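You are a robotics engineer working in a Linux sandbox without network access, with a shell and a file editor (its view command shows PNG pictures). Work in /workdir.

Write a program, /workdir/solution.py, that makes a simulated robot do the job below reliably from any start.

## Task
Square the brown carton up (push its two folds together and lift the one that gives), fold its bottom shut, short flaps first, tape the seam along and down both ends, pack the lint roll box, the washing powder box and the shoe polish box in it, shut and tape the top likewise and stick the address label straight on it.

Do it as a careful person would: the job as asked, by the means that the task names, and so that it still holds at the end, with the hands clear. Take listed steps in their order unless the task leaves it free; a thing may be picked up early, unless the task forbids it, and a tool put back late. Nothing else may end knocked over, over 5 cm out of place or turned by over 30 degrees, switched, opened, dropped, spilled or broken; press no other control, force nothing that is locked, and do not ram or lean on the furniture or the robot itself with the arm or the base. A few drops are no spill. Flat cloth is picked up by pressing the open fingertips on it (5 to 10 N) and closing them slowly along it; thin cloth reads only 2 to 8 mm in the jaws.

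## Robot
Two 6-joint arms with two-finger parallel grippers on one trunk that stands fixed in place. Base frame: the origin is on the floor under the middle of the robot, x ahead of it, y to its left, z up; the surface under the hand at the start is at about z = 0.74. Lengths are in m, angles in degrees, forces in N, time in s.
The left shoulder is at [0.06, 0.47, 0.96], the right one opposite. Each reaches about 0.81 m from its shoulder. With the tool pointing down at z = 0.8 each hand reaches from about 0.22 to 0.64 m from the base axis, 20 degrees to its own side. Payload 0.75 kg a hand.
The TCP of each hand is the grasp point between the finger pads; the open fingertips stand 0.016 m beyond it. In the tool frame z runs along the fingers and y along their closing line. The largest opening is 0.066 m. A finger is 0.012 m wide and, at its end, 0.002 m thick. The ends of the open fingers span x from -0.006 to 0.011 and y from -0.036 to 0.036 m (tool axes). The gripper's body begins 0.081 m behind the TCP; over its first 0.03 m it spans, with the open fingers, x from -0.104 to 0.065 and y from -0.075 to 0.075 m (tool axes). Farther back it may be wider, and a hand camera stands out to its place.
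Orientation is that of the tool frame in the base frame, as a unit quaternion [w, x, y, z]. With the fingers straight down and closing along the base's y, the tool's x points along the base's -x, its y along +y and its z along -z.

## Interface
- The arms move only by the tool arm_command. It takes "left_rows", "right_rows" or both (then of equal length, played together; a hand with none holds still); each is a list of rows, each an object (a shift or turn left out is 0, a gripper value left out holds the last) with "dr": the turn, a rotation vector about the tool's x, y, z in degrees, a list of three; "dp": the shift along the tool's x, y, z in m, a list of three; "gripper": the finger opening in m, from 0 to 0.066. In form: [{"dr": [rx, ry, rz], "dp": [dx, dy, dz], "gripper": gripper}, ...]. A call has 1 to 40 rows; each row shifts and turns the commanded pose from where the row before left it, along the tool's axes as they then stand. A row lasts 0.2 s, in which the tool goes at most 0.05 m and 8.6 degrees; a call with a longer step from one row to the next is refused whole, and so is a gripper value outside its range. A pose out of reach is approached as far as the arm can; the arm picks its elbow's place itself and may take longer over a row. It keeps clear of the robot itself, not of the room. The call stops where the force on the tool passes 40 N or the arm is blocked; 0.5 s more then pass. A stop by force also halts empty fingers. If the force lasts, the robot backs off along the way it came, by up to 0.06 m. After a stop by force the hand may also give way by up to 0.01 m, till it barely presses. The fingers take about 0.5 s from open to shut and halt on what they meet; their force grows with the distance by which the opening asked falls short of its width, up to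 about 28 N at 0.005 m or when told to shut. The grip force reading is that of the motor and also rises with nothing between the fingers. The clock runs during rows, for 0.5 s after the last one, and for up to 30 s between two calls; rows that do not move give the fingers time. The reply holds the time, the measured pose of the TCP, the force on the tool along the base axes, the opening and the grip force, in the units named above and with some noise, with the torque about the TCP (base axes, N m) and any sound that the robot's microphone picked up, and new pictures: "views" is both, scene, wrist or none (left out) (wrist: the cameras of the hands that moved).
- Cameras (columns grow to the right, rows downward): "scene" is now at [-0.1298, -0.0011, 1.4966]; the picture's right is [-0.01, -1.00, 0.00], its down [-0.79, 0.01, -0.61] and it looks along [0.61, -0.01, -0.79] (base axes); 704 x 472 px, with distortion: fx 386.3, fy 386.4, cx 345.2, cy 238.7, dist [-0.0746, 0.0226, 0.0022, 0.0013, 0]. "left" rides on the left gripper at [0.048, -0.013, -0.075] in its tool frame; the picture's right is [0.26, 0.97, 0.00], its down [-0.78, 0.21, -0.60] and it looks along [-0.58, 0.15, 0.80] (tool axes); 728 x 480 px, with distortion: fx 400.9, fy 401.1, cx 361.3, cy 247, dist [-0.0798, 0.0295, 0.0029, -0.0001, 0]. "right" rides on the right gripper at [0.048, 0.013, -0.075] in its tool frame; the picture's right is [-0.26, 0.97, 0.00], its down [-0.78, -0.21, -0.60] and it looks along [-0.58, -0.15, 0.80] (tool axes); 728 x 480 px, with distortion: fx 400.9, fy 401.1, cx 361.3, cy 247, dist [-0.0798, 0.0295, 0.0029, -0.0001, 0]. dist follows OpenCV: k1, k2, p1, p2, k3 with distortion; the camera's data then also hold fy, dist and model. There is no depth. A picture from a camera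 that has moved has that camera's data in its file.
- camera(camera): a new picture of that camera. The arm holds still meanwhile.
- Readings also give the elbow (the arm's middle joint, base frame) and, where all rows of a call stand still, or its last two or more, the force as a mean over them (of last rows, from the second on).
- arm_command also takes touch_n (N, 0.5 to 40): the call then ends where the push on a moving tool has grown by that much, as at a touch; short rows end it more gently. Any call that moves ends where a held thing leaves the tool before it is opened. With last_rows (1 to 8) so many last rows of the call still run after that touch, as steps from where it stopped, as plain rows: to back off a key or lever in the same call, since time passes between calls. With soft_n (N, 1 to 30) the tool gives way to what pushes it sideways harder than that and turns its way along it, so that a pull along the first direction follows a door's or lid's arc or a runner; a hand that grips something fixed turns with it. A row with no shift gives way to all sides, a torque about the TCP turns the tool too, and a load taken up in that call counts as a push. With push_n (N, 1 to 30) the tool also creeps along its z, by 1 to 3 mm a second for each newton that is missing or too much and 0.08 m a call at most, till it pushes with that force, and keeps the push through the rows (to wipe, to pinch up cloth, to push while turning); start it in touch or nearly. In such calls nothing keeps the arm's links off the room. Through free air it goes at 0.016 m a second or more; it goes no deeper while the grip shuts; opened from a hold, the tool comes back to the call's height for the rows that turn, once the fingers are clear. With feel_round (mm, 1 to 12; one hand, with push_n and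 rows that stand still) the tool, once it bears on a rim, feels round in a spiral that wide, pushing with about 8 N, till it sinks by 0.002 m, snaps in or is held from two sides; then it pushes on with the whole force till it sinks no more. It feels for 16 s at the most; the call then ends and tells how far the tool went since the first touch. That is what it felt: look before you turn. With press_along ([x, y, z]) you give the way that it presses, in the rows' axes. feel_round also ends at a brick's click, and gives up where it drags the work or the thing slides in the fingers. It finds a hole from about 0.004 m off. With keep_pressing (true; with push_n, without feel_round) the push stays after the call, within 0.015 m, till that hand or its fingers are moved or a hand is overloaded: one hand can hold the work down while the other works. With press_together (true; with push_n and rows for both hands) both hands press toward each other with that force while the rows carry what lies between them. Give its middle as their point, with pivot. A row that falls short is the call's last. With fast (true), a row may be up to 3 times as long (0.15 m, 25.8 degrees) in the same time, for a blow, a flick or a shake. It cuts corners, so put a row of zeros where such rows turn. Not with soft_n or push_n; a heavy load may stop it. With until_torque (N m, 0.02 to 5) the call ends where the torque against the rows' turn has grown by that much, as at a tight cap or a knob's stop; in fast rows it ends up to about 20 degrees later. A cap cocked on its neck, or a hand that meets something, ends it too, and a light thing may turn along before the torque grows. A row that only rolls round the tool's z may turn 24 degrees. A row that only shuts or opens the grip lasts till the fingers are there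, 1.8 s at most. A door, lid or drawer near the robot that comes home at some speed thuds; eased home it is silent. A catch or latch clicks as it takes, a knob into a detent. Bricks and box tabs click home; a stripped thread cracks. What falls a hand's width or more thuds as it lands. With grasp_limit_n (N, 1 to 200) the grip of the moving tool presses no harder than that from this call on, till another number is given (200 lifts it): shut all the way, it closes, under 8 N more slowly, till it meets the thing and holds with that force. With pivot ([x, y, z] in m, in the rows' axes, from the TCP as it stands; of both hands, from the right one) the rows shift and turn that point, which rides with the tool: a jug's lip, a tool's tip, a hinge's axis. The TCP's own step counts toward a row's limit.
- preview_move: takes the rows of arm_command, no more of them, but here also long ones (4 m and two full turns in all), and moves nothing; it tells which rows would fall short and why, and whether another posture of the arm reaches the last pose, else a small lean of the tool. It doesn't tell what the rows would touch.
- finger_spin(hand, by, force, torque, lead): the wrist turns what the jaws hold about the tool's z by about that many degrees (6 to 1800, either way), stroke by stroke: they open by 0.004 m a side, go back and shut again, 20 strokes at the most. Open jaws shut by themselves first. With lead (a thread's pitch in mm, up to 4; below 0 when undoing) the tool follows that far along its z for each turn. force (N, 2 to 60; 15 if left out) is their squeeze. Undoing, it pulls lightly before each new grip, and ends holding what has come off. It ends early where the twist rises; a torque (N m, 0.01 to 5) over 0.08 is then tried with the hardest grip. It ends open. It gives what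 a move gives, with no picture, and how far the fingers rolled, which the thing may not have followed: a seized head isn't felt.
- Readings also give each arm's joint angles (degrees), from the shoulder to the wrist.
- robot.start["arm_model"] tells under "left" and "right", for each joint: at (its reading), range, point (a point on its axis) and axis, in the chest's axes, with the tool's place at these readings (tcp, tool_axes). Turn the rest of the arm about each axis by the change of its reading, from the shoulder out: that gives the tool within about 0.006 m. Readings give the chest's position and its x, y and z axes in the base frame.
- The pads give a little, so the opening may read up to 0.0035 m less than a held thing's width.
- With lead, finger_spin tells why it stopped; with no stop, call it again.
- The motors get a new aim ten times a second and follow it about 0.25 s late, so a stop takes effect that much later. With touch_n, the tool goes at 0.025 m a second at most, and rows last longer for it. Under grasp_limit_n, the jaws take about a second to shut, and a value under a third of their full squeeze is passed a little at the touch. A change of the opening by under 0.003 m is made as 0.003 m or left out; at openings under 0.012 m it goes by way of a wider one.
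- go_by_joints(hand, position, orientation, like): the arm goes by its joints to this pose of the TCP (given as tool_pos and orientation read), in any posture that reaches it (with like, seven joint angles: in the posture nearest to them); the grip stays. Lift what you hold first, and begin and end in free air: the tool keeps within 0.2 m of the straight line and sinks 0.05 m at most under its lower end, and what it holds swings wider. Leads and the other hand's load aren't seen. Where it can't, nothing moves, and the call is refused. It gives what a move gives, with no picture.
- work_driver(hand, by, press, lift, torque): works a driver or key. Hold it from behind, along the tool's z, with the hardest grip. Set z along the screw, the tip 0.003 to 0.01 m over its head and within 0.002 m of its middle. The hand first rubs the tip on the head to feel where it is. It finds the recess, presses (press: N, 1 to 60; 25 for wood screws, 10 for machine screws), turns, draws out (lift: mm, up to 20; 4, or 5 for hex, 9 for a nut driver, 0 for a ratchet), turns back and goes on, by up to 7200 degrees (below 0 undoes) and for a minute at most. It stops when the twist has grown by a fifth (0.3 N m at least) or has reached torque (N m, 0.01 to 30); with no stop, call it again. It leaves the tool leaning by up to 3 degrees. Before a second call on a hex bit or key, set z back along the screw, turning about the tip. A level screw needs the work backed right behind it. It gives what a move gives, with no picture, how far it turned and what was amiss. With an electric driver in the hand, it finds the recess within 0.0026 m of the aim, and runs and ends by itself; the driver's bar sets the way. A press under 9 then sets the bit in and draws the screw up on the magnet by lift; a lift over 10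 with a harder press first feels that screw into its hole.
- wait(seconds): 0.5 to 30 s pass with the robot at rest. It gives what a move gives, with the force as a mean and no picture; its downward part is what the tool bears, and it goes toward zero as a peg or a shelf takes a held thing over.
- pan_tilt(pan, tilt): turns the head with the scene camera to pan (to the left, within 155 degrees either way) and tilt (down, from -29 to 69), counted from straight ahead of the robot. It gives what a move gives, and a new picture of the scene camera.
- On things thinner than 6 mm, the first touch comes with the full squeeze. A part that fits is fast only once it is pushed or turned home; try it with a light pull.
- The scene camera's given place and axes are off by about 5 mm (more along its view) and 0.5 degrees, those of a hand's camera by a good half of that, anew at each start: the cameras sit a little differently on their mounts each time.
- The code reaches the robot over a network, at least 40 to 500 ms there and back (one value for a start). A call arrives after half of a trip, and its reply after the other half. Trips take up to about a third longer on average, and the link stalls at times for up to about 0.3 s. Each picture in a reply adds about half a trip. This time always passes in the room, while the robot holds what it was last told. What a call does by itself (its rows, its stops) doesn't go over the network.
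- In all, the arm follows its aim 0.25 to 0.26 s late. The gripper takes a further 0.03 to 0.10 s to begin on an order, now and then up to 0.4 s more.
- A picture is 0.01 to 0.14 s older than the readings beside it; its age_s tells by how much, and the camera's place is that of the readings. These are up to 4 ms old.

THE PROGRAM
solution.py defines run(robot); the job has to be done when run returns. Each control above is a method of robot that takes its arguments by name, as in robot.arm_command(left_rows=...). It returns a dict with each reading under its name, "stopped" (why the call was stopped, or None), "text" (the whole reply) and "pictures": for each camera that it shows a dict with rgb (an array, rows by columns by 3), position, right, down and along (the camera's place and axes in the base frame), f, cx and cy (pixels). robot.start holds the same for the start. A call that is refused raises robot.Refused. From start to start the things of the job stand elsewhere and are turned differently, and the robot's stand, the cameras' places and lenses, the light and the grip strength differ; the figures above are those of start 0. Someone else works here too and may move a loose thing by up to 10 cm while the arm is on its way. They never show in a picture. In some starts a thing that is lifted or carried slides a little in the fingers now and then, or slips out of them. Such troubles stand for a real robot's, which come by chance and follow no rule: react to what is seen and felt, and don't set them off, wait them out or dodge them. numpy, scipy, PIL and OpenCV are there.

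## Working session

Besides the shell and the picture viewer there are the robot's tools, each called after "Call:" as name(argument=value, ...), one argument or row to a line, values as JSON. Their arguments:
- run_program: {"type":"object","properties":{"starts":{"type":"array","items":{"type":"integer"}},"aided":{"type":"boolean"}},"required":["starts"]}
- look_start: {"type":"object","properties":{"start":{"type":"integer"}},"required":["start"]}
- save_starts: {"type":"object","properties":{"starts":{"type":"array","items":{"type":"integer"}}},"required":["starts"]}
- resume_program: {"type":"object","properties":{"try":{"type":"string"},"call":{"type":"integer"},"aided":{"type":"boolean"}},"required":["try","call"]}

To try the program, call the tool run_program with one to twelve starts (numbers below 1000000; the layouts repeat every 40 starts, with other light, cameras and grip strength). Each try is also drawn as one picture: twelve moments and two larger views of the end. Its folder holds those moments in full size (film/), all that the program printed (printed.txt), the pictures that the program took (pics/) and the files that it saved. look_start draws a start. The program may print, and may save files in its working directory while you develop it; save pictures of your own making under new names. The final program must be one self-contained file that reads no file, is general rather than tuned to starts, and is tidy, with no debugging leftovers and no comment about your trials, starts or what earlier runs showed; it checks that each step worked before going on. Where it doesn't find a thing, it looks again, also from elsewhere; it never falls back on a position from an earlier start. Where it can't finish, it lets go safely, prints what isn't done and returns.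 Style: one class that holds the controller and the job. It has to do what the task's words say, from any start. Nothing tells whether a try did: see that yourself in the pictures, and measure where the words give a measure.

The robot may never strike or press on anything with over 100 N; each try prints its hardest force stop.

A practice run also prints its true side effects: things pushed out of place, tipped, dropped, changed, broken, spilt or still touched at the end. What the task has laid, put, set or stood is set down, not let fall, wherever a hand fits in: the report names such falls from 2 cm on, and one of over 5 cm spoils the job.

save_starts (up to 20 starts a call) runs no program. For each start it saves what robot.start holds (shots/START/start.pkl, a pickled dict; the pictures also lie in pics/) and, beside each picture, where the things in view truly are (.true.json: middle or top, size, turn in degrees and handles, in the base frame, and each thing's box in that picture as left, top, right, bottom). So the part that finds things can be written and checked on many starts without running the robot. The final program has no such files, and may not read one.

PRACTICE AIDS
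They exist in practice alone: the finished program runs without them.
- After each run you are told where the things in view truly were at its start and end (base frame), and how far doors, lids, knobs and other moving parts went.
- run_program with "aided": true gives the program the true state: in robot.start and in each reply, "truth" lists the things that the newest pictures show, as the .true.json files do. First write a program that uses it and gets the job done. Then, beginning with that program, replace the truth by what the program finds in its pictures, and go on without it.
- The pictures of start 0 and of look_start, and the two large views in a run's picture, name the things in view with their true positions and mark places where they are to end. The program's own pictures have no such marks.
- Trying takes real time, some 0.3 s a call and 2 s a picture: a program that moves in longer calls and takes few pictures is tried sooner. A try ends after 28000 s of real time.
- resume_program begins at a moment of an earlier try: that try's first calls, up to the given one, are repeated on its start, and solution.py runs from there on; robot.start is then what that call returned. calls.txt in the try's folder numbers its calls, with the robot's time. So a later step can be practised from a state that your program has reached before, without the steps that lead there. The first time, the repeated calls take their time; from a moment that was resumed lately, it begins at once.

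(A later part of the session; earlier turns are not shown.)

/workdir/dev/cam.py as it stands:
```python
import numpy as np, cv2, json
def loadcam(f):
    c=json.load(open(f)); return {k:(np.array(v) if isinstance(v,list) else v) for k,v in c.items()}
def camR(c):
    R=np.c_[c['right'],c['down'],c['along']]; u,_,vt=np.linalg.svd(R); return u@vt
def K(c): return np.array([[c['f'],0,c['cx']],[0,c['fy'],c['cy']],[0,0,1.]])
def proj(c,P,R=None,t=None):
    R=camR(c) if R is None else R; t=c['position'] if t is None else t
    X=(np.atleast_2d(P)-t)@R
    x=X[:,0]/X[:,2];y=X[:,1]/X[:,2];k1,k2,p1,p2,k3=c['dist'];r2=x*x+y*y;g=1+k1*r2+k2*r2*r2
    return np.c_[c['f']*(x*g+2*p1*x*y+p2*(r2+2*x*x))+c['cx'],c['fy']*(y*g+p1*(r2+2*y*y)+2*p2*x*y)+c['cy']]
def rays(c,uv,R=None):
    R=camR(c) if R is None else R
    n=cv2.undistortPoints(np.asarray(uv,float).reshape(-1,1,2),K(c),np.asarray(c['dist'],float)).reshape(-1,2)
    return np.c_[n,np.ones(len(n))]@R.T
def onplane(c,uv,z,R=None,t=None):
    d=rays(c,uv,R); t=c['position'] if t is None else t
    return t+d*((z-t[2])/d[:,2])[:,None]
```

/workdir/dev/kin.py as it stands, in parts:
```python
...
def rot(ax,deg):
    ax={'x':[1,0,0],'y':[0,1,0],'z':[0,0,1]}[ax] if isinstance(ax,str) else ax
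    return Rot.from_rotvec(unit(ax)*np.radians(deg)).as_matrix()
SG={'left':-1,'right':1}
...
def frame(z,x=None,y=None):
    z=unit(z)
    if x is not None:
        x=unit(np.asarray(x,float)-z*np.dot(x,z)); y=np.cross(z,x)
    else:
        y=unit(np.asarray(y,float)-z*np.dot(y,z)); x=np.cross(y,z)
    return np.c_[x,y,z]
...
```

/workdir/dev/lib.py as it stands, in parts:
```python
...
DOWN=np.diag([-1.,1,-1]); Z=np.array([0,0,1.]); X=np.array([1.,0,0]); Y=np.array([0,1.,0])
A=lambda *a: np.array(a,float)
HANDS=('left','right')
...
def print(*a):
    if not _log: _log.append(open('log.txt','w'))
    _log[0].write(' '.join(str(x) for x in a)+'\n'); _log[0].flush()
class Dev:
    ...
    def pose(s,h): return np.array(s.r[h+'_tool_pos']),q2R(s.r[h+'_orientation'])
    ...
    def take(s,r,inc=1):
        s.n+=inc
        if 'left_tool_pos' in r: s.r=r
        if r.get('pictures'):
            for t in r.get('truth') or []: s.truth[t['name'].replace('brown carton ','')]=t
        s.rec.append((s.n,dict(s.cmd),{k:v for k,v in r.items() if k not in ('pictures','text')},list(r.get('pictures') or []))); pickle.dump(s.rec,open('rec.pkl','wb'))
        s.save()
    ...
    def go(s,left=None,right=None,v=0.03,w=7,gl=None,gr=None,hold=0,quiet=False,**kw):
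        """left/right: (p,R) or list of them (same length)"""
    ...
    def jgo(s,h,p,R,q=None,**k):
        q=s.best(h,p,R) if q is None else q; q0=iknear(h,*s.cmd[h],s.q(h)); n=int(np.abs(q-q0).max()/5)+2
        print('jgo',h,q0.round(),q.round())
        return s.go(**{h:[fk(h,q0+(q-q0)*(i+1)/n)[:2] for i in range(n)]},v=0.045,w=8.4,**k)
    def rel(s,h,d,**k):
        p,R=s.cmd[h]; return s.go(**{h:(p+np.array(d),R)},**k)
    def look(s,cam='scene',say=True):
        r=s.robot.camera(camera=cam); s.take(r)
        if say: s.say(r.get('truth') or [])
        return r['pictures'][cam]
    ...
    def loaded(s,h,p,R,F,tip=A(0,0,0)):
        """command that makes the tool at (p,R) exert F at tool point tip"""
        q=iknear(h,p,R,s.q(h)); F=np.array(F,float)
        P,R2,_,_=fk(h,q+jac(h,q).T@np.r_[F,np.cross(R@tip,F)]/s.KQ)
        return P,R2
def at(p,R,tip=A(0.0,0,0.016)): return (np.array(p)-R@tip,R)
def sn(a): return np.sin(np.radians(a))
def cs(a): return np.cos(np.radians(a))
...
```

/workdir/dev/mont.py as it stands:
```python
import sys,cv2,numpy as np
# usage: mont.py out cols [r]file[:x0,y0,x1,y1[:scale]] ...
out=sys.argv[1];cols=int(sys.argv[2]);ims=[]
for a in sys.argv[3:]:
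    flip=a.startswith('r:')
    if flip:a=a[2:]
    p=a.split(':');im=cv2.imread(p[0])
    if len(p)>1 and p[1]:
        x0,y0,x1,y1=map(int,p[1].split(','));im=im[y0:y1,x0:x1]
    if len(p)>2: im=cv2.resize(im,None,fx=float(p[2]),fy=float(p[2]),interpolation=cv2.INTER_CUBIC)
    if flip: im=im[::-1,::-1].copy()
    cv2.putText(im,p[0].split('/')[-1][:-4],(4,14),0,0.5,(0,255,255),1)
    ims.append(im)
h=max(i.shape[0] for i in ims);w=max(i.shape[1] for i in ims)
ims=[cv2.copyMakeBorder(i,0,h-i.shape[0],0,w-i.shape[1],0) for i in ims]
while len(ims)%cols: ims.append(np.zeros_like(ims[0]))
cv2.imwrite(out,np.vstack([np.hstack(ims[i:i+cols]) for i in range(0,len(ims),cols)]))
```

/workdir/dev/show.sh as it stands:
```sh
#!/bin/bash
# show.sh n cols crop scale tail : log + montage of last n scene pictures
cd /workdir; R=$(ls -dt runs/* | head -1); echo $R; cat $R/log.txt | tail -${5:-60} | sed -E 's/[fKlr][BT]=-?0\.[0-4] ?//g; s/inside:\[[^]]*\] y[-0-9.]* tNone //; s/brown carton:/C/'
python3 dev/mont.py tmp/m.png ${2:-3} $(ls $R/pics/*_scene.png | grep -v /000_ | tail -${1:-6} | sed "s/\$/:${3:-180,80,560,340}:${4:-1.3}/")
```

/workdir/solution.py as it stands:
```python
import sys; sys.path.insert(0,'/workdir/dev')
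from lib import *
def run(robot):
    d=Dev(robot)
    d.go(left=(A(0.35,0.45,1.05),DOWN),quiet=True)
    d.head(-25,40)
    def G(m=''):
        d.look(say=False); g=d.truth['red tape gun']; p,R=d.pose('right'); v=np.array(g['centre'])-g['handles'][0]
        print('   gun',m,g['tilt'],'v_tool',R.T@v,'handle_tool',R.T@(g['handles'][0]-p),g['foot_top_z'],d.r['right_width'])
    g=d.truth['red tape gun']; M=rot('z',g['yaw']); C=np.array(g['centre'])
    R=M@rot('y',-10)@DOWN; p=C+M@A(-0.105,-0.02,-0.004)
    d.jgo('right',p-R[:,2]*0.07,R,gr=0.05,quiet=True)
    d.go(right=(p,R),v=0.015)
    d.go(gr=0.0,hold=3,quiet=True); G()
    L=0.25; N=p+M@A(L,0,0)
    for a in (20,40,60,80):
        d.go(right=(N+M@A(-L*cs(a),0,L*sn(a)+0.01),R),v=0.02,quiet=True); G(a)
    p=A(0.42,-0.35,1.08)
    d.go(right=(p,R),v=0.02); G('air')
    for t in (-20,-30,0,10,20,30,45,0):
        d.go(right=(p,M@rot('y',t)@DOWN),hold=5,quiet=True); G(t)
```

View /workdir/tmp/m.png

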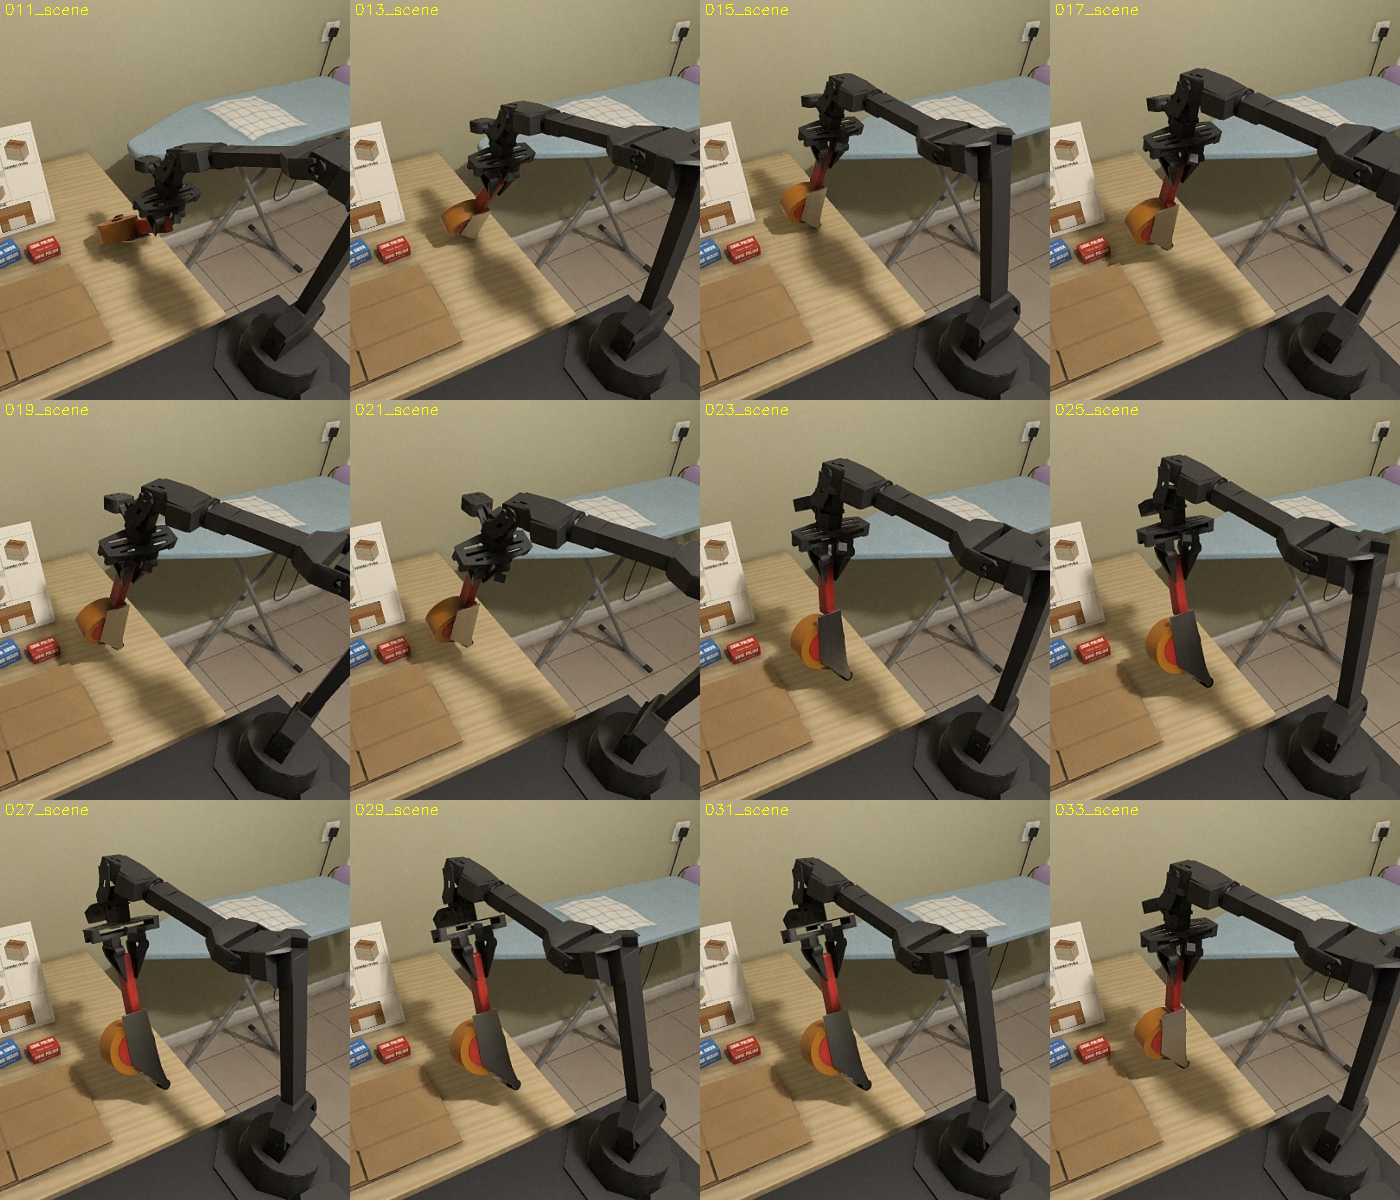

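```bash
cd /workdir; cat runs/017_start0/solution.py; cut -c1-200 runs/017_start0/log.txt | sed -E 's/[fKlr][BT]=-?0\.[0-4] ?//g'| tail -12;  cut -c1-200 runs/020_start0/log.txt | sed -E 's/[fKlr][BT]=-?0\.[0-4] ?//g'| head -9
```

```text
import sys; sys.path.insert(0,'/workdir/dev')
from lib import *
def run(robot):
    d=Dev(robot,('014_start0',31))
    tip=A(0.0025,-0.033,0.016)
    p,R=d.pose('right'); t=p+R@tip; print(t)
    pl,Rl=d.pose('left')
    d.go(left=(pl+A(0,0.0,0.0),Rl),right=(p+A(0,0.003,-0.004),R),v=0.01)
    d.touch('right',[0,0,-0.035]); d.look()
    d.rel('left',[0,0.06,0.03]); d.rel('left',[0,0.1,0.2]); d.look()
    p,R=d.cmd['right']; th0=d.truth['left wall']['now']
    arc=lambda th:(p+0.15*A(0,cs(th0)-cs(th),sn(th)-sn(th0)),R)
    for th in (100,110,120,135):
        d.go(right=[arc(th-5),arc(th)],v=0.01); d.look()
    for th in (120,105,90,75,60):
        q,R=arc(th); d.go(right=(q+Z*0.008,R),v=0.01); d.look()
    d.rel('right',[0,-0.05,0.06]); d.look()
#47 r [ 0.3802 -0.004   0.8977] lag [-5.7 -1.1  7.8] [-0.4  0.5  0.4] F [5.8, 6.2, -1.6] w 0.0659 q [51 35 73 16 56 43]
#48 T Kw=139.3 brown carton:[0.414, 0.063, 0.742] y-97.0 t0 inside:[0.369, 0.068, 0.818] y-97.0 tNone lT=1.6 lw=40.7 rw=40.7
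#49 r [ 0.3774 -0.0398  0.9109] lag [-2.9 -1.5  9.6] [-0.2  0.2  0.3] F [5.4, 6.8, -1.2] w 0.0659 q [48 28 81 18 56 40]
#50 T Kw=139.3 brown carton:[0.414, 0.063, 0.742] y-97.0 t0 inside:[0.369, 0.068, 0.818] y-97.0 tNone lT=1.6 lw=40.7 rw=40.7
#51 r [ 0.378  -0.0785  0.9169] lag [-3.5 -1.6  8.7] [-0.4  0.2  0.3] F [6.7, 5.8, -1.3] w 0.0659 q [45 23 89 19 54 35]
#52 T Kw=139.3 brown carton:[0.414, 0.063, 0.742] y-97.0 t0 inside:[0.369, 0.068, 0.818] y-97.0 tNone lT=1.6 lw=40.7 rw=40.7
#53 r [ 0.3783 -0.1177  0.9141] lag [-3.8 -1.2  6.4] [-0.5  0.2  0. ] F [5.4, 4.3, -1.1] w 0.0659 q [41 18 96 21 52 29]
#54 T Kw=139.3 brown carton:[0.414, 0.063, 0.742] y-97.0 t0 inside:[0.369, 0.068, 0.818] y-97.0 tNone lT=1.6 lw=40.7 rw=40.7
#55 r [ 0.3785 -0.1537  0.8989] lag [-4.  -1.4  6.6] [-0.6  0.1  0. ] F [4.2, 2.8, -1.4] w 0.0659 q [ 37  16 104  23  49  23]
#56 T Kw=139.3 brown carton:[0.414, 0.063, 0.742] y-97.0 t0 inside:[0.369, 0.068, 0.818] y-97.0 tNone lT=1.6 lw=40.7 rw=40.7
#57 r [ 0.3784 -0.2036  0.9607] lag [-3.9 -1.5  4.8] [-1.3  0.4  0.4] F [5.2, 3.0, -1.1] w 0.0659 q [ 31   6 105  23  59  20]
#58 T Kw=139.3 brown carton:[0.414, 0.063, 0.742] y-97.0 t0 inside:[0.369, 0.068, 0.818] y-97.0 tNone lT=1.6 lw=40.7 rw=40.7
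#39 r [ 0.38   -0.0781  0.9176] lag [-5.5 -1.5 -4. ] [-1.5  0.9  0.5] F [1.6, 0.5, 4.7] w 0.0659 q [45 22 90 20 52 34]
#40 r [ 0.3816 -0.0728  0.9134] lag [-2.6 -3.  -8.1] [-2.1  0.9  0.4] F [-6.6, -5.7, 5.3] w 0.0659 q [48 27 81 10 62 44]
#41 r [ 0.3823 -0.0706  0.909 ] lag [-3.2 -1.9 -7.7] [-2.   1.2  0.3] F [-6.2, -6.0, 5.6] w 0.0659 q [50 32 73  3 71 49]
#42 r [ 0.3841 -0.0658  0.9097] lag [ -5.2  -4.6 -13.5] [-2.7  1.6 -0.3] F [-5.1, -5.0, 8.7] w 0.0659 q [52 36 65 -2 79 52]
#43 r [ 0.3844 -0.0642  0.9098] lag [ -9.   -9.9 -30.2] [-4.6  3.1 -0.3] F [-4.8, -4.8, 20.5] w 0.0659 q [52 37 64 -2 80 52]
#44 T Kw=88.9 brown carton:[0.407, 0.004, 0.742] y-91.0 t0 lw=91.1 rw=91.1
jgo left [  9.  -1. 116.  45.  65. -10.] [ 33.   0. 151. -43. -47.  20.]
#45 l [0.3119 0.1888 0.9304] lag [-2.5 -1.4 -2.6] [ 0.4  0.7 -0.4] F [0.5, -0.7, 1.1] w 0.0 q [ 33   0 151 -43 -47  20]
#46 l [0.309  0.1599 0.8287] lag [ 0.4 -2.5 -0.9] [-0.1 -0.1 -0.1] F [-2.5, 1.8, 3.7] w 0.0 q [ 39  28 147 -27 -65   2]
```

```bash
cd /workdir; cat > solution.py <<'E'
import sys; sys.path.insert(0,'/workdir/dev')
from lib import *
def run(robot):
    d=Dev(robot,('020_start0',44))
    d.go(left=(A(0.35,0.45,1.05),DOWN),quiet=True)
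    p,R=d.pose('right'); 
    # carry the top over to the left
    for th in (100,110,120,135,150,165,178):
        q=p+0.15*A(0,-cs(th),sn(th)-1)
        d.go(right=d.loaded('right',q,R,A(0,3,-16),A(0,0,0.016)),v=0.01,hold=1); d.look()
    for i in range(4):
        d.rel('right',[0,-0.02,0.05],v=0.01); d.look()
E
```

```text
(no output)
```

Call:
resume_program(
  try="020_start0",
  call=44,
  aided=true,
)

```text
start 0: the program crashed; ended at 61 s after 7 calls; force stops 0; side effects: post carton back is still touched; picture: runs/030_start0/film.png
truly, at the start (base frame, m): brown carton middle [0.405, 0.005, 0.742], turned -90.0 degrees; lint roll box middle [0.595, 0.079, 0.763], turned 138.0 degrees; brown carton inside top [0.36, 0.005, 0.818], turned -90.0 degrees; washing powder box middle [0.629, -0.098, 0.76], turned 10.0 degrees; shoe polish box middle [0.6, -0.205, 0.758], turned -177.0 degrees; address label middle [0.55, 0.22, 0.815], turned -90.0 degrees; brown carton back bottom flap middle [0.316, -0.145, 0.751], turned to 0.0 degrees (shut 90.0, open 0.0); brown carton back wall middle [0.405, -0.145, 0.751], turned to 178.0 degrees (shut 90.0, open 0.0); brown carton left bottom flap middle [0.32, 0.04, 0.748], turned to 0.0 degrees (shut 90.0, open 0.0); brown carton front bottom flap middle [0.316, 0.005, 0.742], turned to 0.0 degrees (shut 90.0, open 0.0); brown carton back top flap middle [0.494, -0.145, 0.751], turned to 0.0 degrees (shut 90.0, open 0.0); brown carton left wall middle [0.405, 0.04, 0.748], turned to 2.0 degrees (shut 90.0, open 0.0); brown carton left top flap middle [0.49, 0.04, 0.748], turned to 0.0 degrees (shut 90.0, open 0.0); brown carton front top flap middle [0.494, 0.005, 0.742], turned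 to 0.0 degrees (shut 90.0, open 0.0); label feeder middle [0.576, 0.22, 0.777], turned -90.0 degrees; red tape gun middle [0.444, -0.403, 0.769], turned 5.0 degrees
truly, at the end (base frame, m): brown carton middle [0.401, -0.012, 0.742], turned -92.0 degrees; lint roll box middle [0.595, 0.079, 0.763], turned 138.0 degrees; brown carton inside top [0.356, -0.011, 0.818], turned -92.0 degrees; washing powder box middle [0.629, -0.098, 0.76], turned 10.0 degrees; shoe polish box middle [0.6, -0.205, 0.758], turned -177.0 degrees; address label middle [0.55, 0.22, 0.815], turned -90.0 degrees; brown carton back wall middle [0.404, 0.085, 0.859], turned to 49.6 degrees (shut 90.0, open 0.0); brown carton back bottom flap middle [0.315, 0.088, 0.859], turned to 0.0 degrees (shut 90.0, open 0.0); brown carton right wall middle [0.399, -0.075, 0.802], turned to 130.4 degrees (shut 90.0, open 0.0); brown carton right bottom flap middle [0.314, -0.072, 0.802], turned to -0.0 degrees (shut 90.0, open 0.0); brown carton back top flap middle [0.492, 0.083, 0.859], turned to 0.0 degrees (shut 90.0, open 0.0); brown carton right top flap middle [0.484, -0.077, 0.802], turned to -0.0 degrees (shut 90.0, open 0.0); brown carton front bottom flap middle [0.312, -0.01, 0.742], turned to 0.1 degrees (shut 90.0, open 0.0); brown carton left wall middle [0.405, 0.148, 0.8], turned to 130.4 degrees (shut 90.0, open 0.0); brown carton left bottom flap middle [0.32, 0.15, 0.8], turned to 0.0 degrees (shut 90.0, open 0.0); brown carton left top flap middle [0.49, 0.146, 0.8], turned to 0.3 degrees (shut 90.0, open 0.0)
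truly, parts that move: brown carton back bottom flap turns from 90 (shut) to 0 (open) degrees: 0 at the start, 0 to 0 on the way, 0 at the end; brown carton back wall turns from 90 (shut) to 0 (open) degrees: 178 at the start, 49.6 to 178 on the way, 49.6 at the end; brown carton left bottom flap turns from 90 (shut) to 0 (open) degrees: 0 at the start, 0 to 0 on the way, 0 at the end; brown carton front bottom flap turns from 90 (shut) to 0 (open) degrees: 0 at the start, 0 to 0.1 on the way, 0.1 at the end; brown carton back top flap turns from 90 (shut) to 0 (open) degrees: 0 at the start, 0 to 0 on the way, 0 at the end; brown carton left wall turns from 90 (shut) to 0 (open) degrees: 2 at the start, 2 to 130.4 on the way, 130.4 at the end; brown carton left top flap turns from 90 (shut) to 0 (open) degrees: 0 at the start, 0 to 0.3 on the way, 0.3 at the end; brown carton front top flap turns from 90 (shut) to 0 (open) degrees: 0 at the start, 0 to 0 on the way, 0 at the end
Traceback (most recent call last):
  File "solution.py", line 10, in run
    d.go(right=d.loaded('right',q,R,A(0,3,-16),A(0,0,0.016)),v=0.01,hold=1); d.look()
               ~~~~~~~~^^^^^^^^^^^^^^^^^^^^^^^^^^^^^^^^^^^^^
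  File "/workdir/dev/lib.py", line 131, in loaded
    P,R2,_,_=fk(h,q+jac(h,q).T@np.r_[F,np.cross(R@tip,F)]/s.KQ)
                    ~~~^^^^^
  File "/workdir/dev/kin.py", line 46, in jac
    s=SG[h]; S=np.array([0.06,-s*0.47,0.96]); P,R,E,W=fk(h,q)
                                                      ~~^^^^^
  File "/workdir/dev/kin.py", line 13, in fk
    R=rot('z',s*q[0])@rot('y',q[1]); E=S+R@[0.06,0,0.3]
                ~^^^
TypeError: 'NoneType' object is not subscriptable
```

```bash
cd /workdir; dev/show.sh 12 4 170,60,520,330 1.0 60
```

```text
runs/030_start0
#46 r [ 0.3849 -0.0306  0.9044] lag [-10.8  -6.6 -19.2] [-3.2  2.4  0.6] F [-2.3, -2.5, 12.4] w 0.0659 q [54 43 54 -1 83 54]
#47 T Kw=75.9 C[0.407, 0.004, 0.742] y-91.0 t0 lw=104.1 rw=104.1
#48 r [ 0.3852 -0.0066  0.8961] lag [-11.4  -5.4 -19.1] [-3.2  2.3  0.8] F [-1.3, -3.4, 9.9] w 0.0659 q [56 49 44 -1 87 55]
#49 T Kw=66.2 C[0.407, 0.004, 0.742] y-91.0 t0 lw=113.8 rw=113.8
#50 r [0.3811 0.0148 0.8734] lag [-7.4 -3.2 -8.8] [-1.9  1.2  0.1] F [-4.1, -6.2, 3.2] w 0.0659 q [57 58 30 -1 93 56]
#51 T Kw=49.6 C[0.401, -0.012, 0.742] y-92.0 t0 lw=130.4 rw=130.4
```

View /workdir/tmp/m.png

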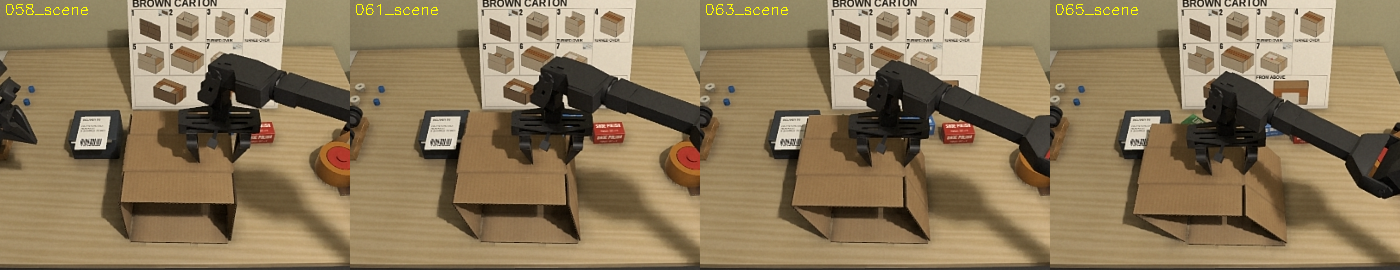

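```bash
cd /workdir; cat > solution.py <<'E'
import sys; sys.path.insert(0,'/workdir/dev')
from lib import *
def run(robot):
    d=Dev(robot,('030_start0',51))
    p,R=d.pose('right'); 
    for dy,z in ((-0.02,0.85),(-0.04,0.825),(-0.05,0.80),(-0.05,0.775),(-0.05,0.766)):
        d.go(right=d.loaded('right',A(p[0]-0.01,p[1]+dy,z),R,A(0,0,-6),A(0,0,0.016)),v=0.01,hold=1); d.look()
    for i in range(4):
        d.rel('right',[0,-0.02,0.05],v=0.01); d.look()
    d.take(robot.wait(seconds=10)); d.look()
E
```

```text
(no output)
```

Call:
resume_program(
  try="030_start0",
  call=51,
  aided=true,
)

```text
start 0: the program ran to its end; ended at 90 s after 20 calls; force stops 4, the hardest at 58 N; side effects: none; picture: runs/031_start0/film.png
truly, at the start (base frame, m): brown carton middle [0.405, 0.005, 0.742], turned -90.0 degrees; lint roll box middle [0.595, 0.079, 0.763], turned 138.0 degrees; brown carton inside top [0.36, 0.005, 0.818], turned -90.0 degrees; washing powder box middle [0.629, -0.098, 0.76], turned 10.0 degrees; shoe polish box middle [0.6, -0.205, 0.758], turned -177.0 degrees; address label middle [0.55, 0.22, 0.815], turned -90.0 degrees; brown carton back bottom flap middle [0.316, -0.145, 0.751], turned to 0.0 degrees (shut 90.0, open 0.0); brown carton back wall middle [0.405, -0.145, 0.751], turned to 178.0 degrees (shut 90.0, open 0.0); brown carton left bottom flap middle [0.32, 0.04, 0.748], turned to 0.0 degrees (shut 90.0, open 0.0); brown carton front bottom flap middle [0.316, 0.005, 0.742], turned to 0.0 degrees (shut 90.0, open 0.0); brown carton back top flap middle [0.494, -0.145, 0.751], turned to 0.0 degrees (shut 90.0, open 0.0); brown carton left wall middle [0.405, 0.04, 0.748], turned to 2.0 degrees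 (shut 90.0, open 0.0); brown carton left top flap middle [0.49, 0.04, 0.748], turned to 0.0 degrees (shut 90.0, open 0.0); brown carton front top flap middle [0.494, 0.005, 0.742], turned to 0.0 degrees (shut 90.0, open 0.0); label feeder middle [0.576, 0.22, 0.777], turned -90.0 degrees; red tape gun middle [0.444, -0.403, 0.769], turned 5.0 degrees
truly, at the end (base frame, m): brown carton middle [0.392, -0.024, 0.742], turned -94.0 degrees; lint roll box middle [0.595, 0.079, 0.763], turned 138.0 degrees; washing powder box middle [0.629, -0.098, 0.76], turned 10.0 degrees; shoe polish box middle [0.6, -0.205, 0.758], turned -177.0 degrees; address label middle [0.55, 0.22, 0.815], turned -90.0 degrees; brown carton back wall middle [0.393, -0.018, 0.895], turned to 87.7 degrees (shut 90.0, open 0.0); brown carton back bottom flap middle [0.304, -0.013, 0.895], turned to 0.0 degrees (shut 90.0, open 0.0); brown carton back top flap middle [0.481, -0.024, 0.895], turned to 0.0 degrees (shut 90.0, open 0.0); brown carton right wall middle [0.386, -0.133, 0.819], turned to 92.3 degrees (shut 90.0, open 0.0); brown carton right bottom flap middle [0.301, -0.128, 0.819], turned to 0.0 degrees (shut 90.0, open 0.0); brown carton right top flap middle [0.47, -0.138, 0.819], turned to -0.0 degrees (shut 90.0, open 0.0); brown carton left wall middle [0.399, 0.09, 0.819], turned to 92.3 degrees (shut 90.0, open 0.0); brown carton left bottom flap middle [0.315, 0.096, 0.819], turned to -0.0 degrees (shut 90.0, open 0.0); brown carton left top flap middle [0.484, 0.085, 0.819], turned to 0.5 degrees (shut 90.0, open 0.0); twin castor middle [0.555, 0.482, 0.784], turned -90.0 degrees; brown carton front bottom flap middle [0.304, -0.019, 0.742], turned to 0.1 degrees (shut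 90.0, open 0.0)
truly, parts that move: brown carton back bottom flap turns from 90 (shut) to 0 (open) degrees: 0 at the start, 0 to 0 on the way, 0 at the end; brown carton back wall turns from 90 (shut) to 0 (open) degrees: 178 at the start, 45 to 178 on the way, 87.7 at the end; brown carton left bottom flap turns from 90 (shut) to 0 (open) degrees: 0 at the start, 0 to 0 on the way, -0 at the end; brown carton front bottom flap turns from 90 (shut) to 0 (open) degrees: 0 at the start, 0 to 0.1 on the way, 0.1 at the end; brown carton back top flap turns from 90 (shut) to 0 (open) degrees: 0 at the start, 0 to 0 on the way, 0 at the end; brown carton left wall turns from 90 (shut) to 0 (open) degrees: 2 at the start, 2 to 135 on the way, 92.3 at the end; brown carton left top flap turns from 90 (shut) to 0 (open) degrees: 0 at the start, 0 to 0.5 on the way, 0.5 at the end; brown carton front top flap turns from 90 (shut) to 0 (open) degrees: 0 at the start, 0 to 0 on the way, 0 at the end
```

```bash
cd /workdir; dev/show.sh 10 4 170,60,520,330 1.0 60
```

```text
runs/031_start0
#52 r [0.3764 0.0061 0.864 ] lag [ -7.3 -14.  -23.3] [-3.7  2.5 -0. ] F [6.3, 11.3, 15.1] w 0.0659 q [57 50 48 -2 80 56]
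#53 T Kw=45.0 C[0.396, -0.028, 0.742] y-92.0 t0 lT=0.5 lw=135.0 rw=135.0
#54 r [0.3736 0.0032 0.8665] lag [0. 0. 0.] [0. 0. 0.] F [0.2, 0.5, 4.0] w 0.0656 q [57 46 56 -2 73 55]
     ['stopped in row 5 (right hand): the force on the tool passed its limit at 40 N (the readings are from after the stop)']
#55 T Kw=45.0 C[0.396, -0.03, 0.742] y-92.0 t0 lT=0.5 lw=135.0 rw=135.0
#56 r [0.373  0.0019 0.8677] lag [0. 0. 0.] [0. 0. 0.] F [1.3, 2.0, 4.4] w 0.0654 q [57 43 60 -1 69 54]
     ['stopped in row 8 (right hand): the force on the tool passed its limit at 44 N (the readings are from after the stop)']
#57 T Kw=45.0 C[0.395, -0.03, 0.742] y-92.0 t0 lT=0.5 lw=135.0 rw=135.0
#58 r [0.3734 0.002  0.8681] lag [0. 0. 0.] [0. 0. 0.] F [-0.9, -0.4, 6.3] w 0.0659 q [57 43 61 -1 68 55]
     ['stopped in row 8 (right hand): the force on the tool passed its limit at 58 N (the readings are from after the stop)']
#59 T Kw=45.0 C[0.395, -0.03, 0.742] y-92.0 t0 lT=0.5 lw=135.0 rw=135.0
#60 r [0.3734 0.0017 0.8686] lag [0. 0. 0.] [0. 0. 0.] F [-1.0, -1.4, 4.7] w 0.0659 q [57 42 62 -1 67 55]
     ['stopped in row 7 (right hand): the force on the tool passed its limit at 46 N (the readings are from after the stop)']
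#61 T Kw=45.0 C[0.395, -0.03, 0.742] y-92.0 t0 lT=0.5 lw=135.0 rw=135.0
#62 r [ 0.3745 -0.0164  0.9079] lag [-1.1 -1.9 10.7] [ 0.7 -0.3 -0.1] F [5.0, 7.1, -0.5] w 0.0659 q [56 37 63 -1 71 54]
#63 T Kw=73.6 C[0.392, -0.024, 0.742] y-94.0 t0 lT=0.5 lw=106.4 rw=106.4
#64 r [ 0.3739 -0.0387  0.9559] lag [-0.5  0.4 12.7] [ 1.1 -0.5 -0.2] F [0.7, 2.1, -2.3] w 0.0659 q [54 32 64 -1 77 52]
#65 T Kw=87.7 C[0.392, -0.024, 0.742] y-94.0 t0 lT=0.5 lw=92.3 rw=92.3
#66 r [ 0.3738 -0.0592  1.005 ] lag [-0.4  0.9 13.6] [ 1.1 -0.8 -0.1] F [-0.1, 1.5, -2.9] w 0.0659 q [53 28 62  0 84 51]
#67 T Kw=87.7 C[0.392, -0.024, 0.742] y-94.0 t0 lT=0.5 lw=92.3 rw=92.3
#68 r [ 0.3752 -0.0777  1.0557] lag [-1.8 -0.6 12.9] [ 1.1 -0.8 -0.1] F [-0.3, 1.7, -2.4] w 0.0659 q [51 25 56  0 92 49]
#69 T Kw=87.7 C[0.392, -0.024, 0.742] y-94.0 t0 lT=0.5 lw=92.3 rw=92.3
#71 T Kw=87.7 C[0.392, -0.024, 0.742] y-94.0 t0 lT=0.5 lw=92.3 rw=92.3
```

View /workdir/tmp/m.png

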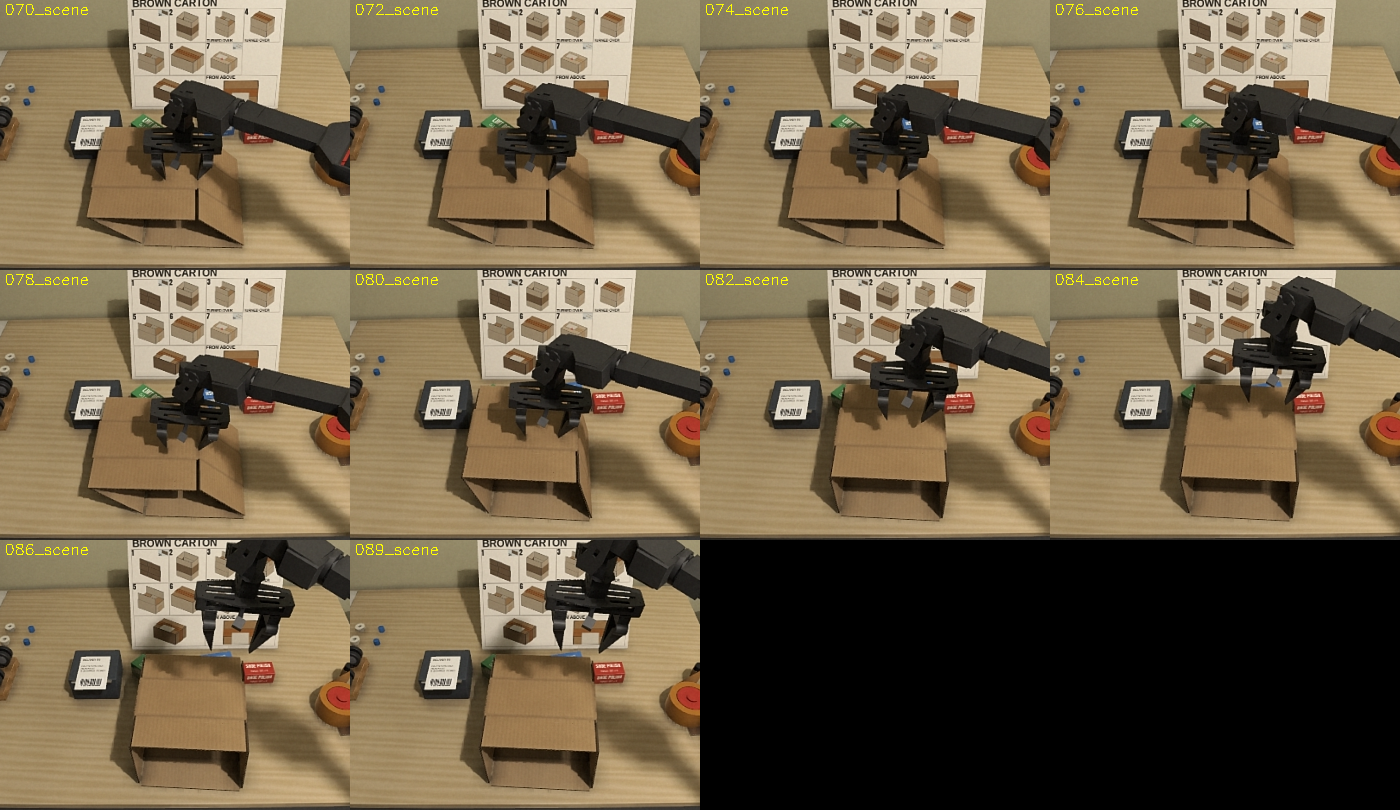

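```bash
cd /workdir; cat >> dev/lib.py <<'E'
def sqpose(c,M,h,tilt,roll,gap,tip=A(0.0025,0,0.016)):
    """hand h on the end wall of a carton with centre c, axes M (x,y=long axis,z); roll: direction the hand leans to, from M z toward -M x"""
    s=SG[h]; up=M@A(-sn(roll),0,cs(roll)); n=M[:,1]*s
    R=frame(n*cs(tilt)-up*sn(tilt),x=-up)
    return at(c-n*gap,R,tip)
E
cat > solution.py <<'E'
import sys; sys.path.insert(0,'/workdir/dev')
from lib import *
def run(robot):
    d=Dev(robot,('031_start0',71))
    c=d.truth['brown carton']; M=rot('z',c['yaw']+90); C=np.array(c['centre'])+A(0,0,0.077)
    g=A(0,0,0.02)
    P=lambda C,M,gap,F=0:{h:d.loaded(h,*sqpose(C+M@g,M,h,30,45,gap),M[:,1]*SG[h]*F,A(0,0,0.016)) for h in HANDS}
    for h in HANDS: d.jgo(h,*P(C+Z*0.12,M,0.17)[h],gl=0.066,gr=0.066)
    d.go(**P(C,M,0.14)); d.look()
    d.go(**P(C,M,0.114),v=0.005)
    d.go(**P(C,M,0.113,7),v=0.003,hold=2); d.look()
    C1=A(0.36,-0.03,0.93)
    d.go(**P(C+Z*0.06,M,0.113,7),v=0.01); d.look()
    for a in (22,45,67,90):
        d.go(**P(C1,rot('y',a),0.113,7),v=0.01,w=4); d.look()
    C2=A(0.36,-0.03,0.74+0.126)
    d.go(**P(C2,rot('y',90),0.113,7),v=0.005); d.look()
    d.go(**P(C2,rot('y',90),0.16),v=0.005); d.look()
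    d.go(**P(C2+Z*0.1,rot('y',90),0.22)); d.look()
    print(d.truth)
E
```

```text
(no output)
```

Call:
resume_program(
  try="031_start0",
  call=71,
  aided=true,
)

```text
start 0: the program ran to its end; ended at 127 s after 23 calls; force stops 4, the hardest at 58 N; side effects: none; picture: runs/032_start0/film.png
truly, at the start (base frame, m): brown carton middle [0.405, 0.005, 0.742], turned -90.0 degrees; lint roll box middle [0.595, 0.079, 0.763], turned 138.0 degrees; brown carton inside top [0.36, 0.005, 0.818], turned -90.0 degrees; washing powder box middle [0.629, -0.098, 0.76], turned 10.0 degrees; shoe polish box middle [0.6, -0.205, 0.758], turned -177.0 degrees; address label middle [0.55, 0.22, 0.815], turned -90.0 degrees; brown carton back bottom flap middle [0.316, -0.145, 0.751], turned to 0.0 degrees (shut 90.0, open 0.0); brown carton back wall middle [0.405, -0.145, 0.751], turned to 178.0 degrees (shut 90.0, open 0.0); brown carton left bottom flap middle [0.32, 0.04, 0.748], turned to 0.0 degrees (shut 90.0, open 0.0); brown carton front bottom flap middle [0.316, 0.005, 0.742], turned to 0.0 degrees (shut 90.0, open 0.0); brown carton back top flap middle [0.494, -0.145, 0.751], turned to 0.0 degrees (shut 90.0, open 0.0); brown carton left wall middle [0.405, 0.04, 0.748], turned to 2.0 degrees (shut 90.0, open 0.0); brown carton left top flap middle [0.49, 0.04, 0.748], turned to 0.0 degrees (shut 90.0, open 0.0); brown carton front top flap middle [0.494, 0.005, 0.742], turned to 0.0 degrees (shut 90.0, open 0.0); label feeder middle [0.576, 0.22, 0.777], turned -90.0 degrees; red tape gun middle [0.444, -0.403, 0.769], turned 5.0 degrees
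truly, at the end (base frame, m): brown carton middle [0.388, 0.153, 0.742], turned -87.0 degrees; lint roll box middle [0.595, 0.079, 0.763], turned 138.0 degrees; washing powder box middle [0.629, -0.098, 0.76], turned 10.0 degrees; shoe polish box middle [0.6, -0.205, 0.758], turned -177.0 degrees; address label middle [0.551, 0.22, 0.829], turned -90.0 degrees; brown carton left wall middle [0.385, 0.215, 0.801], turned to 48.6 degrees (shut 90.0, open 0.0); brown carton left top flap middle [0.47, 0.219, 0.801], turned to 0.5 degrees (shut 90.0, open 0.0); brown carton back wall middle [0.394, 0.055, 0.858], turned to 131.4 degrees (shut 90.0, open 0.0); brown carton left bottom flap middle [0.3, 0.211, 0.801], turned to -0.0 degrees (shut 90.0, open 0.0); brown carton back top flap middle [0.482, 0.059, 0.858], turned to 0.0 degrees (shut 90.0, open 0.0); brown carton back bottom flap middle [0.305, 0.05, 0.858], turned to 0.1 degrees (shut 90.0, open 0.0); brown carton front top flap middle [0.477, 0.158, 0.742], turned to 0.5 degrees (shut 90.0, open 0.0); brown carton front bottom flap middle [0.3, 0.149, 0.742], turned to 0.0 degrees (shut 90.0, open 0.0); red tape gun middle [0.444, -0.403, 0.769], turned 5.0 degrees; brown carton right wall middle [0.397, -0.007, 0.799], turned to 48.6 degrees (shut 90.0, open 0.0); label feeder middle [0.576, 0.22, 0.777], turned -90.0 degrees
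truly, parts that move: brown carton back bottom flap turns from 90 (shut) to 0 (open) degrees: 0 at the start, 0 to 0.1 on the way, 0.1 at the end; brown carton back wall turns from 90 (shut) to 0 (open) degrees: 178 at the start, 45 to 178 on the way, 131.4 at the end; brown carton left bottom flap turns from 90 (shut) to 0 (open) degrees: 0 at the start, 0 to 0 on the way, -0 at the end; brown carton front bottom flap turns from 90 (shut) to 0 (open) degrees: 0 at the start, 0 to 0.1 on the way, 0 at the end; brown carton back top flap turns from 90 (shut) to 0 (open) degrees: 0 at the start, 0 to 0 on the way, 0 at the end; brown carton left wall turns from 90 (shut) to 0 (open) degrees: 2 at the start, 2 to 92.3 on the way, 48.6 at the end; brown carton left top flap turns from 90 (shut) to 0 (open) degrees: 0 at the start, 0 to 0.5 on the way, 0.5 at the end; brown carton front top flap turns from 90 (shut) to 0 (open) degrees: 0 at the start, 0 to 0.5 on the way, 0.5 at the end
```

```bash
cd /workdir; dev/show.sh 10 4 170,60,520,330 1.0 60 | cut -c1-170
```

```text
runs/032_start0
jgo left [  4. -13. 106.   0.  87.   4.] [ 26.   7. 128. -73. -45.  -3.]
#72 l [0.398  0.1572 0.9654] lag [-0.4  1.5  0.8] [ 0.5 -0.2 -0.4] F [0.5, -0.2, 1.4] w 0.0656 q [ 26   8 128 -72 -45  -4]
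#72 r [ 0.375  -0.0779  1.056 ] lag [-1.6 -0.4 12.6] [ 1.1 -0.8 -0.1] F [0.6, 0.8, -1.5] w 0.0659 q [51 25 56  0 92 49]
jgo right [51. 24. 55. -0. 92. 50.] [ 23.  -2. 140. -64. -43. -10.]
#73 r [ 0.3758 -0.2041  0.9634] lag [-3.7 -1.6  2.8] [-0.6 -0.5  0.2] F [3.6, 1.8, -1.7] w 0.0659 q [ 23   0 140 -64 -43 -10]
#73 l [0.3972 0.1574 0.9643] lag [0.4 1.3 1.9] [ 0.5 -0.4 -0.3] F [0.2, -1.4, 1.5] w 0.0656 q [ 26   8 128 -72 -45  -4]
#74 l [0.3908 0.1297 0.8426] lag [ 4.7 -1.   3.6] [-0.2 -1.2 -0.1] F [-2.8, 2.4, 2.8] w 0.0656 q [ 31  30 127 -51 -52 -29]
#74 r [ 0.3757 -0.177   0.8488] lag [-1.5  1.3 -2.6] [-0.3 -0.2  0. ] F [-2.7, -0.7, 3.5] w 0.0659 q [ 28  25 139 -41 -57 -38]
#75 T Kw=87.7 C[0.392, -0.024, 0.742] y-94.0 t0 lT=0.5 lw=92.3 rw=92.3
#76 l [0.387  0.1027 0.8419] lag [6.7 0.1 4.3] [ 0.2 -1.1  0.1] F [-2.6, 2.7, 2.0] w 0.0656 q [ 35  31 124 -47 -51 -29]
#76 r [ 0.3769 -0.15    0.85  ] lag [-0.9  0.2 -3.8] [-0.5  0.2 -0.1] F [-2.4, -2.4, 2.9] w 0.0659 q [ 33  26 136 -36 -55 -38]
#77 l [0.386  0.099  0.8428] lag [ -5.2 -10.7   6.7] [-0.5 -1.1 -2. ] F [-2.9, 8.2, 3.1] w 0.0656 q [ 36  31 124 -46 -50 -30]
#77 r [ 0.3758 -0.1477  0.8491] lag [-8.2 10.3  0.6] [0.2 0.2 1.4] F [-1.9, -7.0, 2.3] w 0.0659 q [ 33  26 136 -36 -55 -38]
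#78 T Kw=100.1 C[0.398, -0.02, 0.749] y-90.0 t4 lT=0.5 lw=79.9 rw=79.9
#79 l [0.3789 0.0886 0.8952] lag [ 1.7 -0.1 14.1] [-0.4 -1.2 -0.3] F [2.5, -0.4, -2.7] w 0.0656 q [ 37  22 124 -54 -45 -20]
#79 r [ 0.3721 -0.14    0.907 ] lag [-4.7  2.3  2.6] [-0.4 -0.2  0.1] F [3.8, 0.0, -4.3] w 0.0659 q [ 34  15 135 -43 -46 -28]
#80 T Kw=115.8 C[0.402, -0.013, 0.774] y-89.0 t17 lT=0.5 lw=64.2 rw=64.2
#81 l [0.348  0.0848 0.9437] lag [ 4.6  0.2 17.3] [-0.9 -1.8  0. ] F [0.9, 0.6, -2.9] w 0.0656 q [ 39  11 122 -78 -36  30]
#81 r [ 0.353  -0.1467  0.9531] lag [1.4 1.4 7.5] [ 0.3 -0.7 -0.3] F [0.5, 0.4, -3.2] w 0.0659 q [ 30   5 129 -84 -43  28]
#82 T Kw=105.4 C[0.382, 0.007, 0.742] y-90.0 t0 lT=0.5 lw=74.6 rw=74.6
#83 l [0.3572 0.0843 0.9518] lag [6.3 0.4 5.5] [-0.2 -0.5 -0. ] F [-4.5, 1.9, 0.7] w 0.0656 q [ 35  15 113 -98 -47  64]
#83 r [ 0.3638 -0.1463  0.9583] lag [ 1.5  1.5 -1.3] [-0.7 -0.  -0. ] F [-4.2, -1.2, -0.2] w 0.0659 q [  26   10  119 -100  -54   60]
#84 T Kw=105.4 C[0.382, 0.007, 0.742] y-90.0 t0 lT=0.5 lw=74.6 rw=74.6
#85 l [0.367  0.0833 0.9452] lag [5.  0.8 5. ] [-0.2 -1.   0.3] F [-4.2, 1.9, 0.1] w 0.0656 q [  31   23  104 -104  -61   87]
#85 r [ 0.3724 -0.1438  0.9516] lag [ 1.4 -0.4 -1.7] [-0.6  0.1 -0.4] F [-3.1, -0.9, 0.0] w 0.0659 q [  23   18  110 -106  -67   82]
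#86 T Kw=105.4 C[0.382, 0.007, 0.742] y-90.0 t0 lT=0.5 lw=74.6 rw=74.6
#87 l [0.3712 0.0839 0.9336] lag [ 6.1 -0.   6.3] [-0.3 -0.8  0.4] F [-5.1, 2.1, 0.9] w 0.0656 q [  29   31   97 -103  -74  105]
#87 r [ 0.377  -0.1431  0.941 ] lag [ 2.2 -0.8 -1.4] [-0.5  0.4 -0.3] F [-3.9, -2.2, 0.4] w 0.0659 q [  22   27  102 -107  -79  100]
#88 T Kw=105.4 C[0.382, 0.007, 0.742] y-90.0 t0 lT=0.5 lw=74.6 rw=74.6
#89 l [0.3714 0.0793 0.875 ] lag [6.3 4.4 1.1] [ 0.6 -0.7  0.8] F [-0.9, -0.5, 2.6] w 0.0654 q [  29   39   96 -100  -73   96]
#89 r [ 0.3805 -0.1441  0.8793] lag [-1.   0.2 -3.6] [-0.4 -0.2 -0.4] F [-2.5, -1.0, 2.4] w 0.0659 q [  21   36  102 -106  -77   92]
#90 T Kw=144.9 C[0.38, 0.086, 0.742] y-88.0 t0 lT=0.5 lw=35.1 rw=35.1
#91 l [0.3821 0.1372 0.8613] lag [ 5.1  5.4 11.9] [ 0.  -1.8  0.1] F [5.5, -3.3, -3.4] w 0.0654 q [  22   38  102 -104  -75   93]
#91 r [ 0.3889 -0.1988  0.8691] lag [-1.7 -3.8  4.1] [-0.7 -0.9 -0.1] F [4.1, 1.2, -3.0] w 0.0659 q [  14   36  105 -109  -80   89]
#92 T Kw=151.5 C[0.389, 0.153, 0.742] y-87.0 t0 lT=0.5 lw=28.5 rw=28.5
#93 l [0.3848 0.2004 0.9608] lag [ 2.4  2.2 12.4] [ 0.  -1.9 -0.2] F [6.2, -2.7, -2.8] w 0.0656 q [  14   23  105 -111  -85  102]
#93 r [ 0.3892 -0.2616  0.9647] lag [-2.  -1.   8.5] [-0.9 -1.3  0.1] F [2.3, 0.9, -3.2] w 0.0659 q [   5   22  106 -116  -91   98]
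#94 T Kw=131.4 C[0.388, 0.153, 0.742] y-87.0 t0 lT=0.5 lw=48.6 rw=48.6
{'brown carton': {'name': 'brown carton', 'centre': [0.388, 0.153, 0.742], 'size': [0.22, 0.101, 0.004], 'yaw': -87.0, 'tilt': 0, 'foot_top_z': [0.74, 0.743]}, 'lint roll
```

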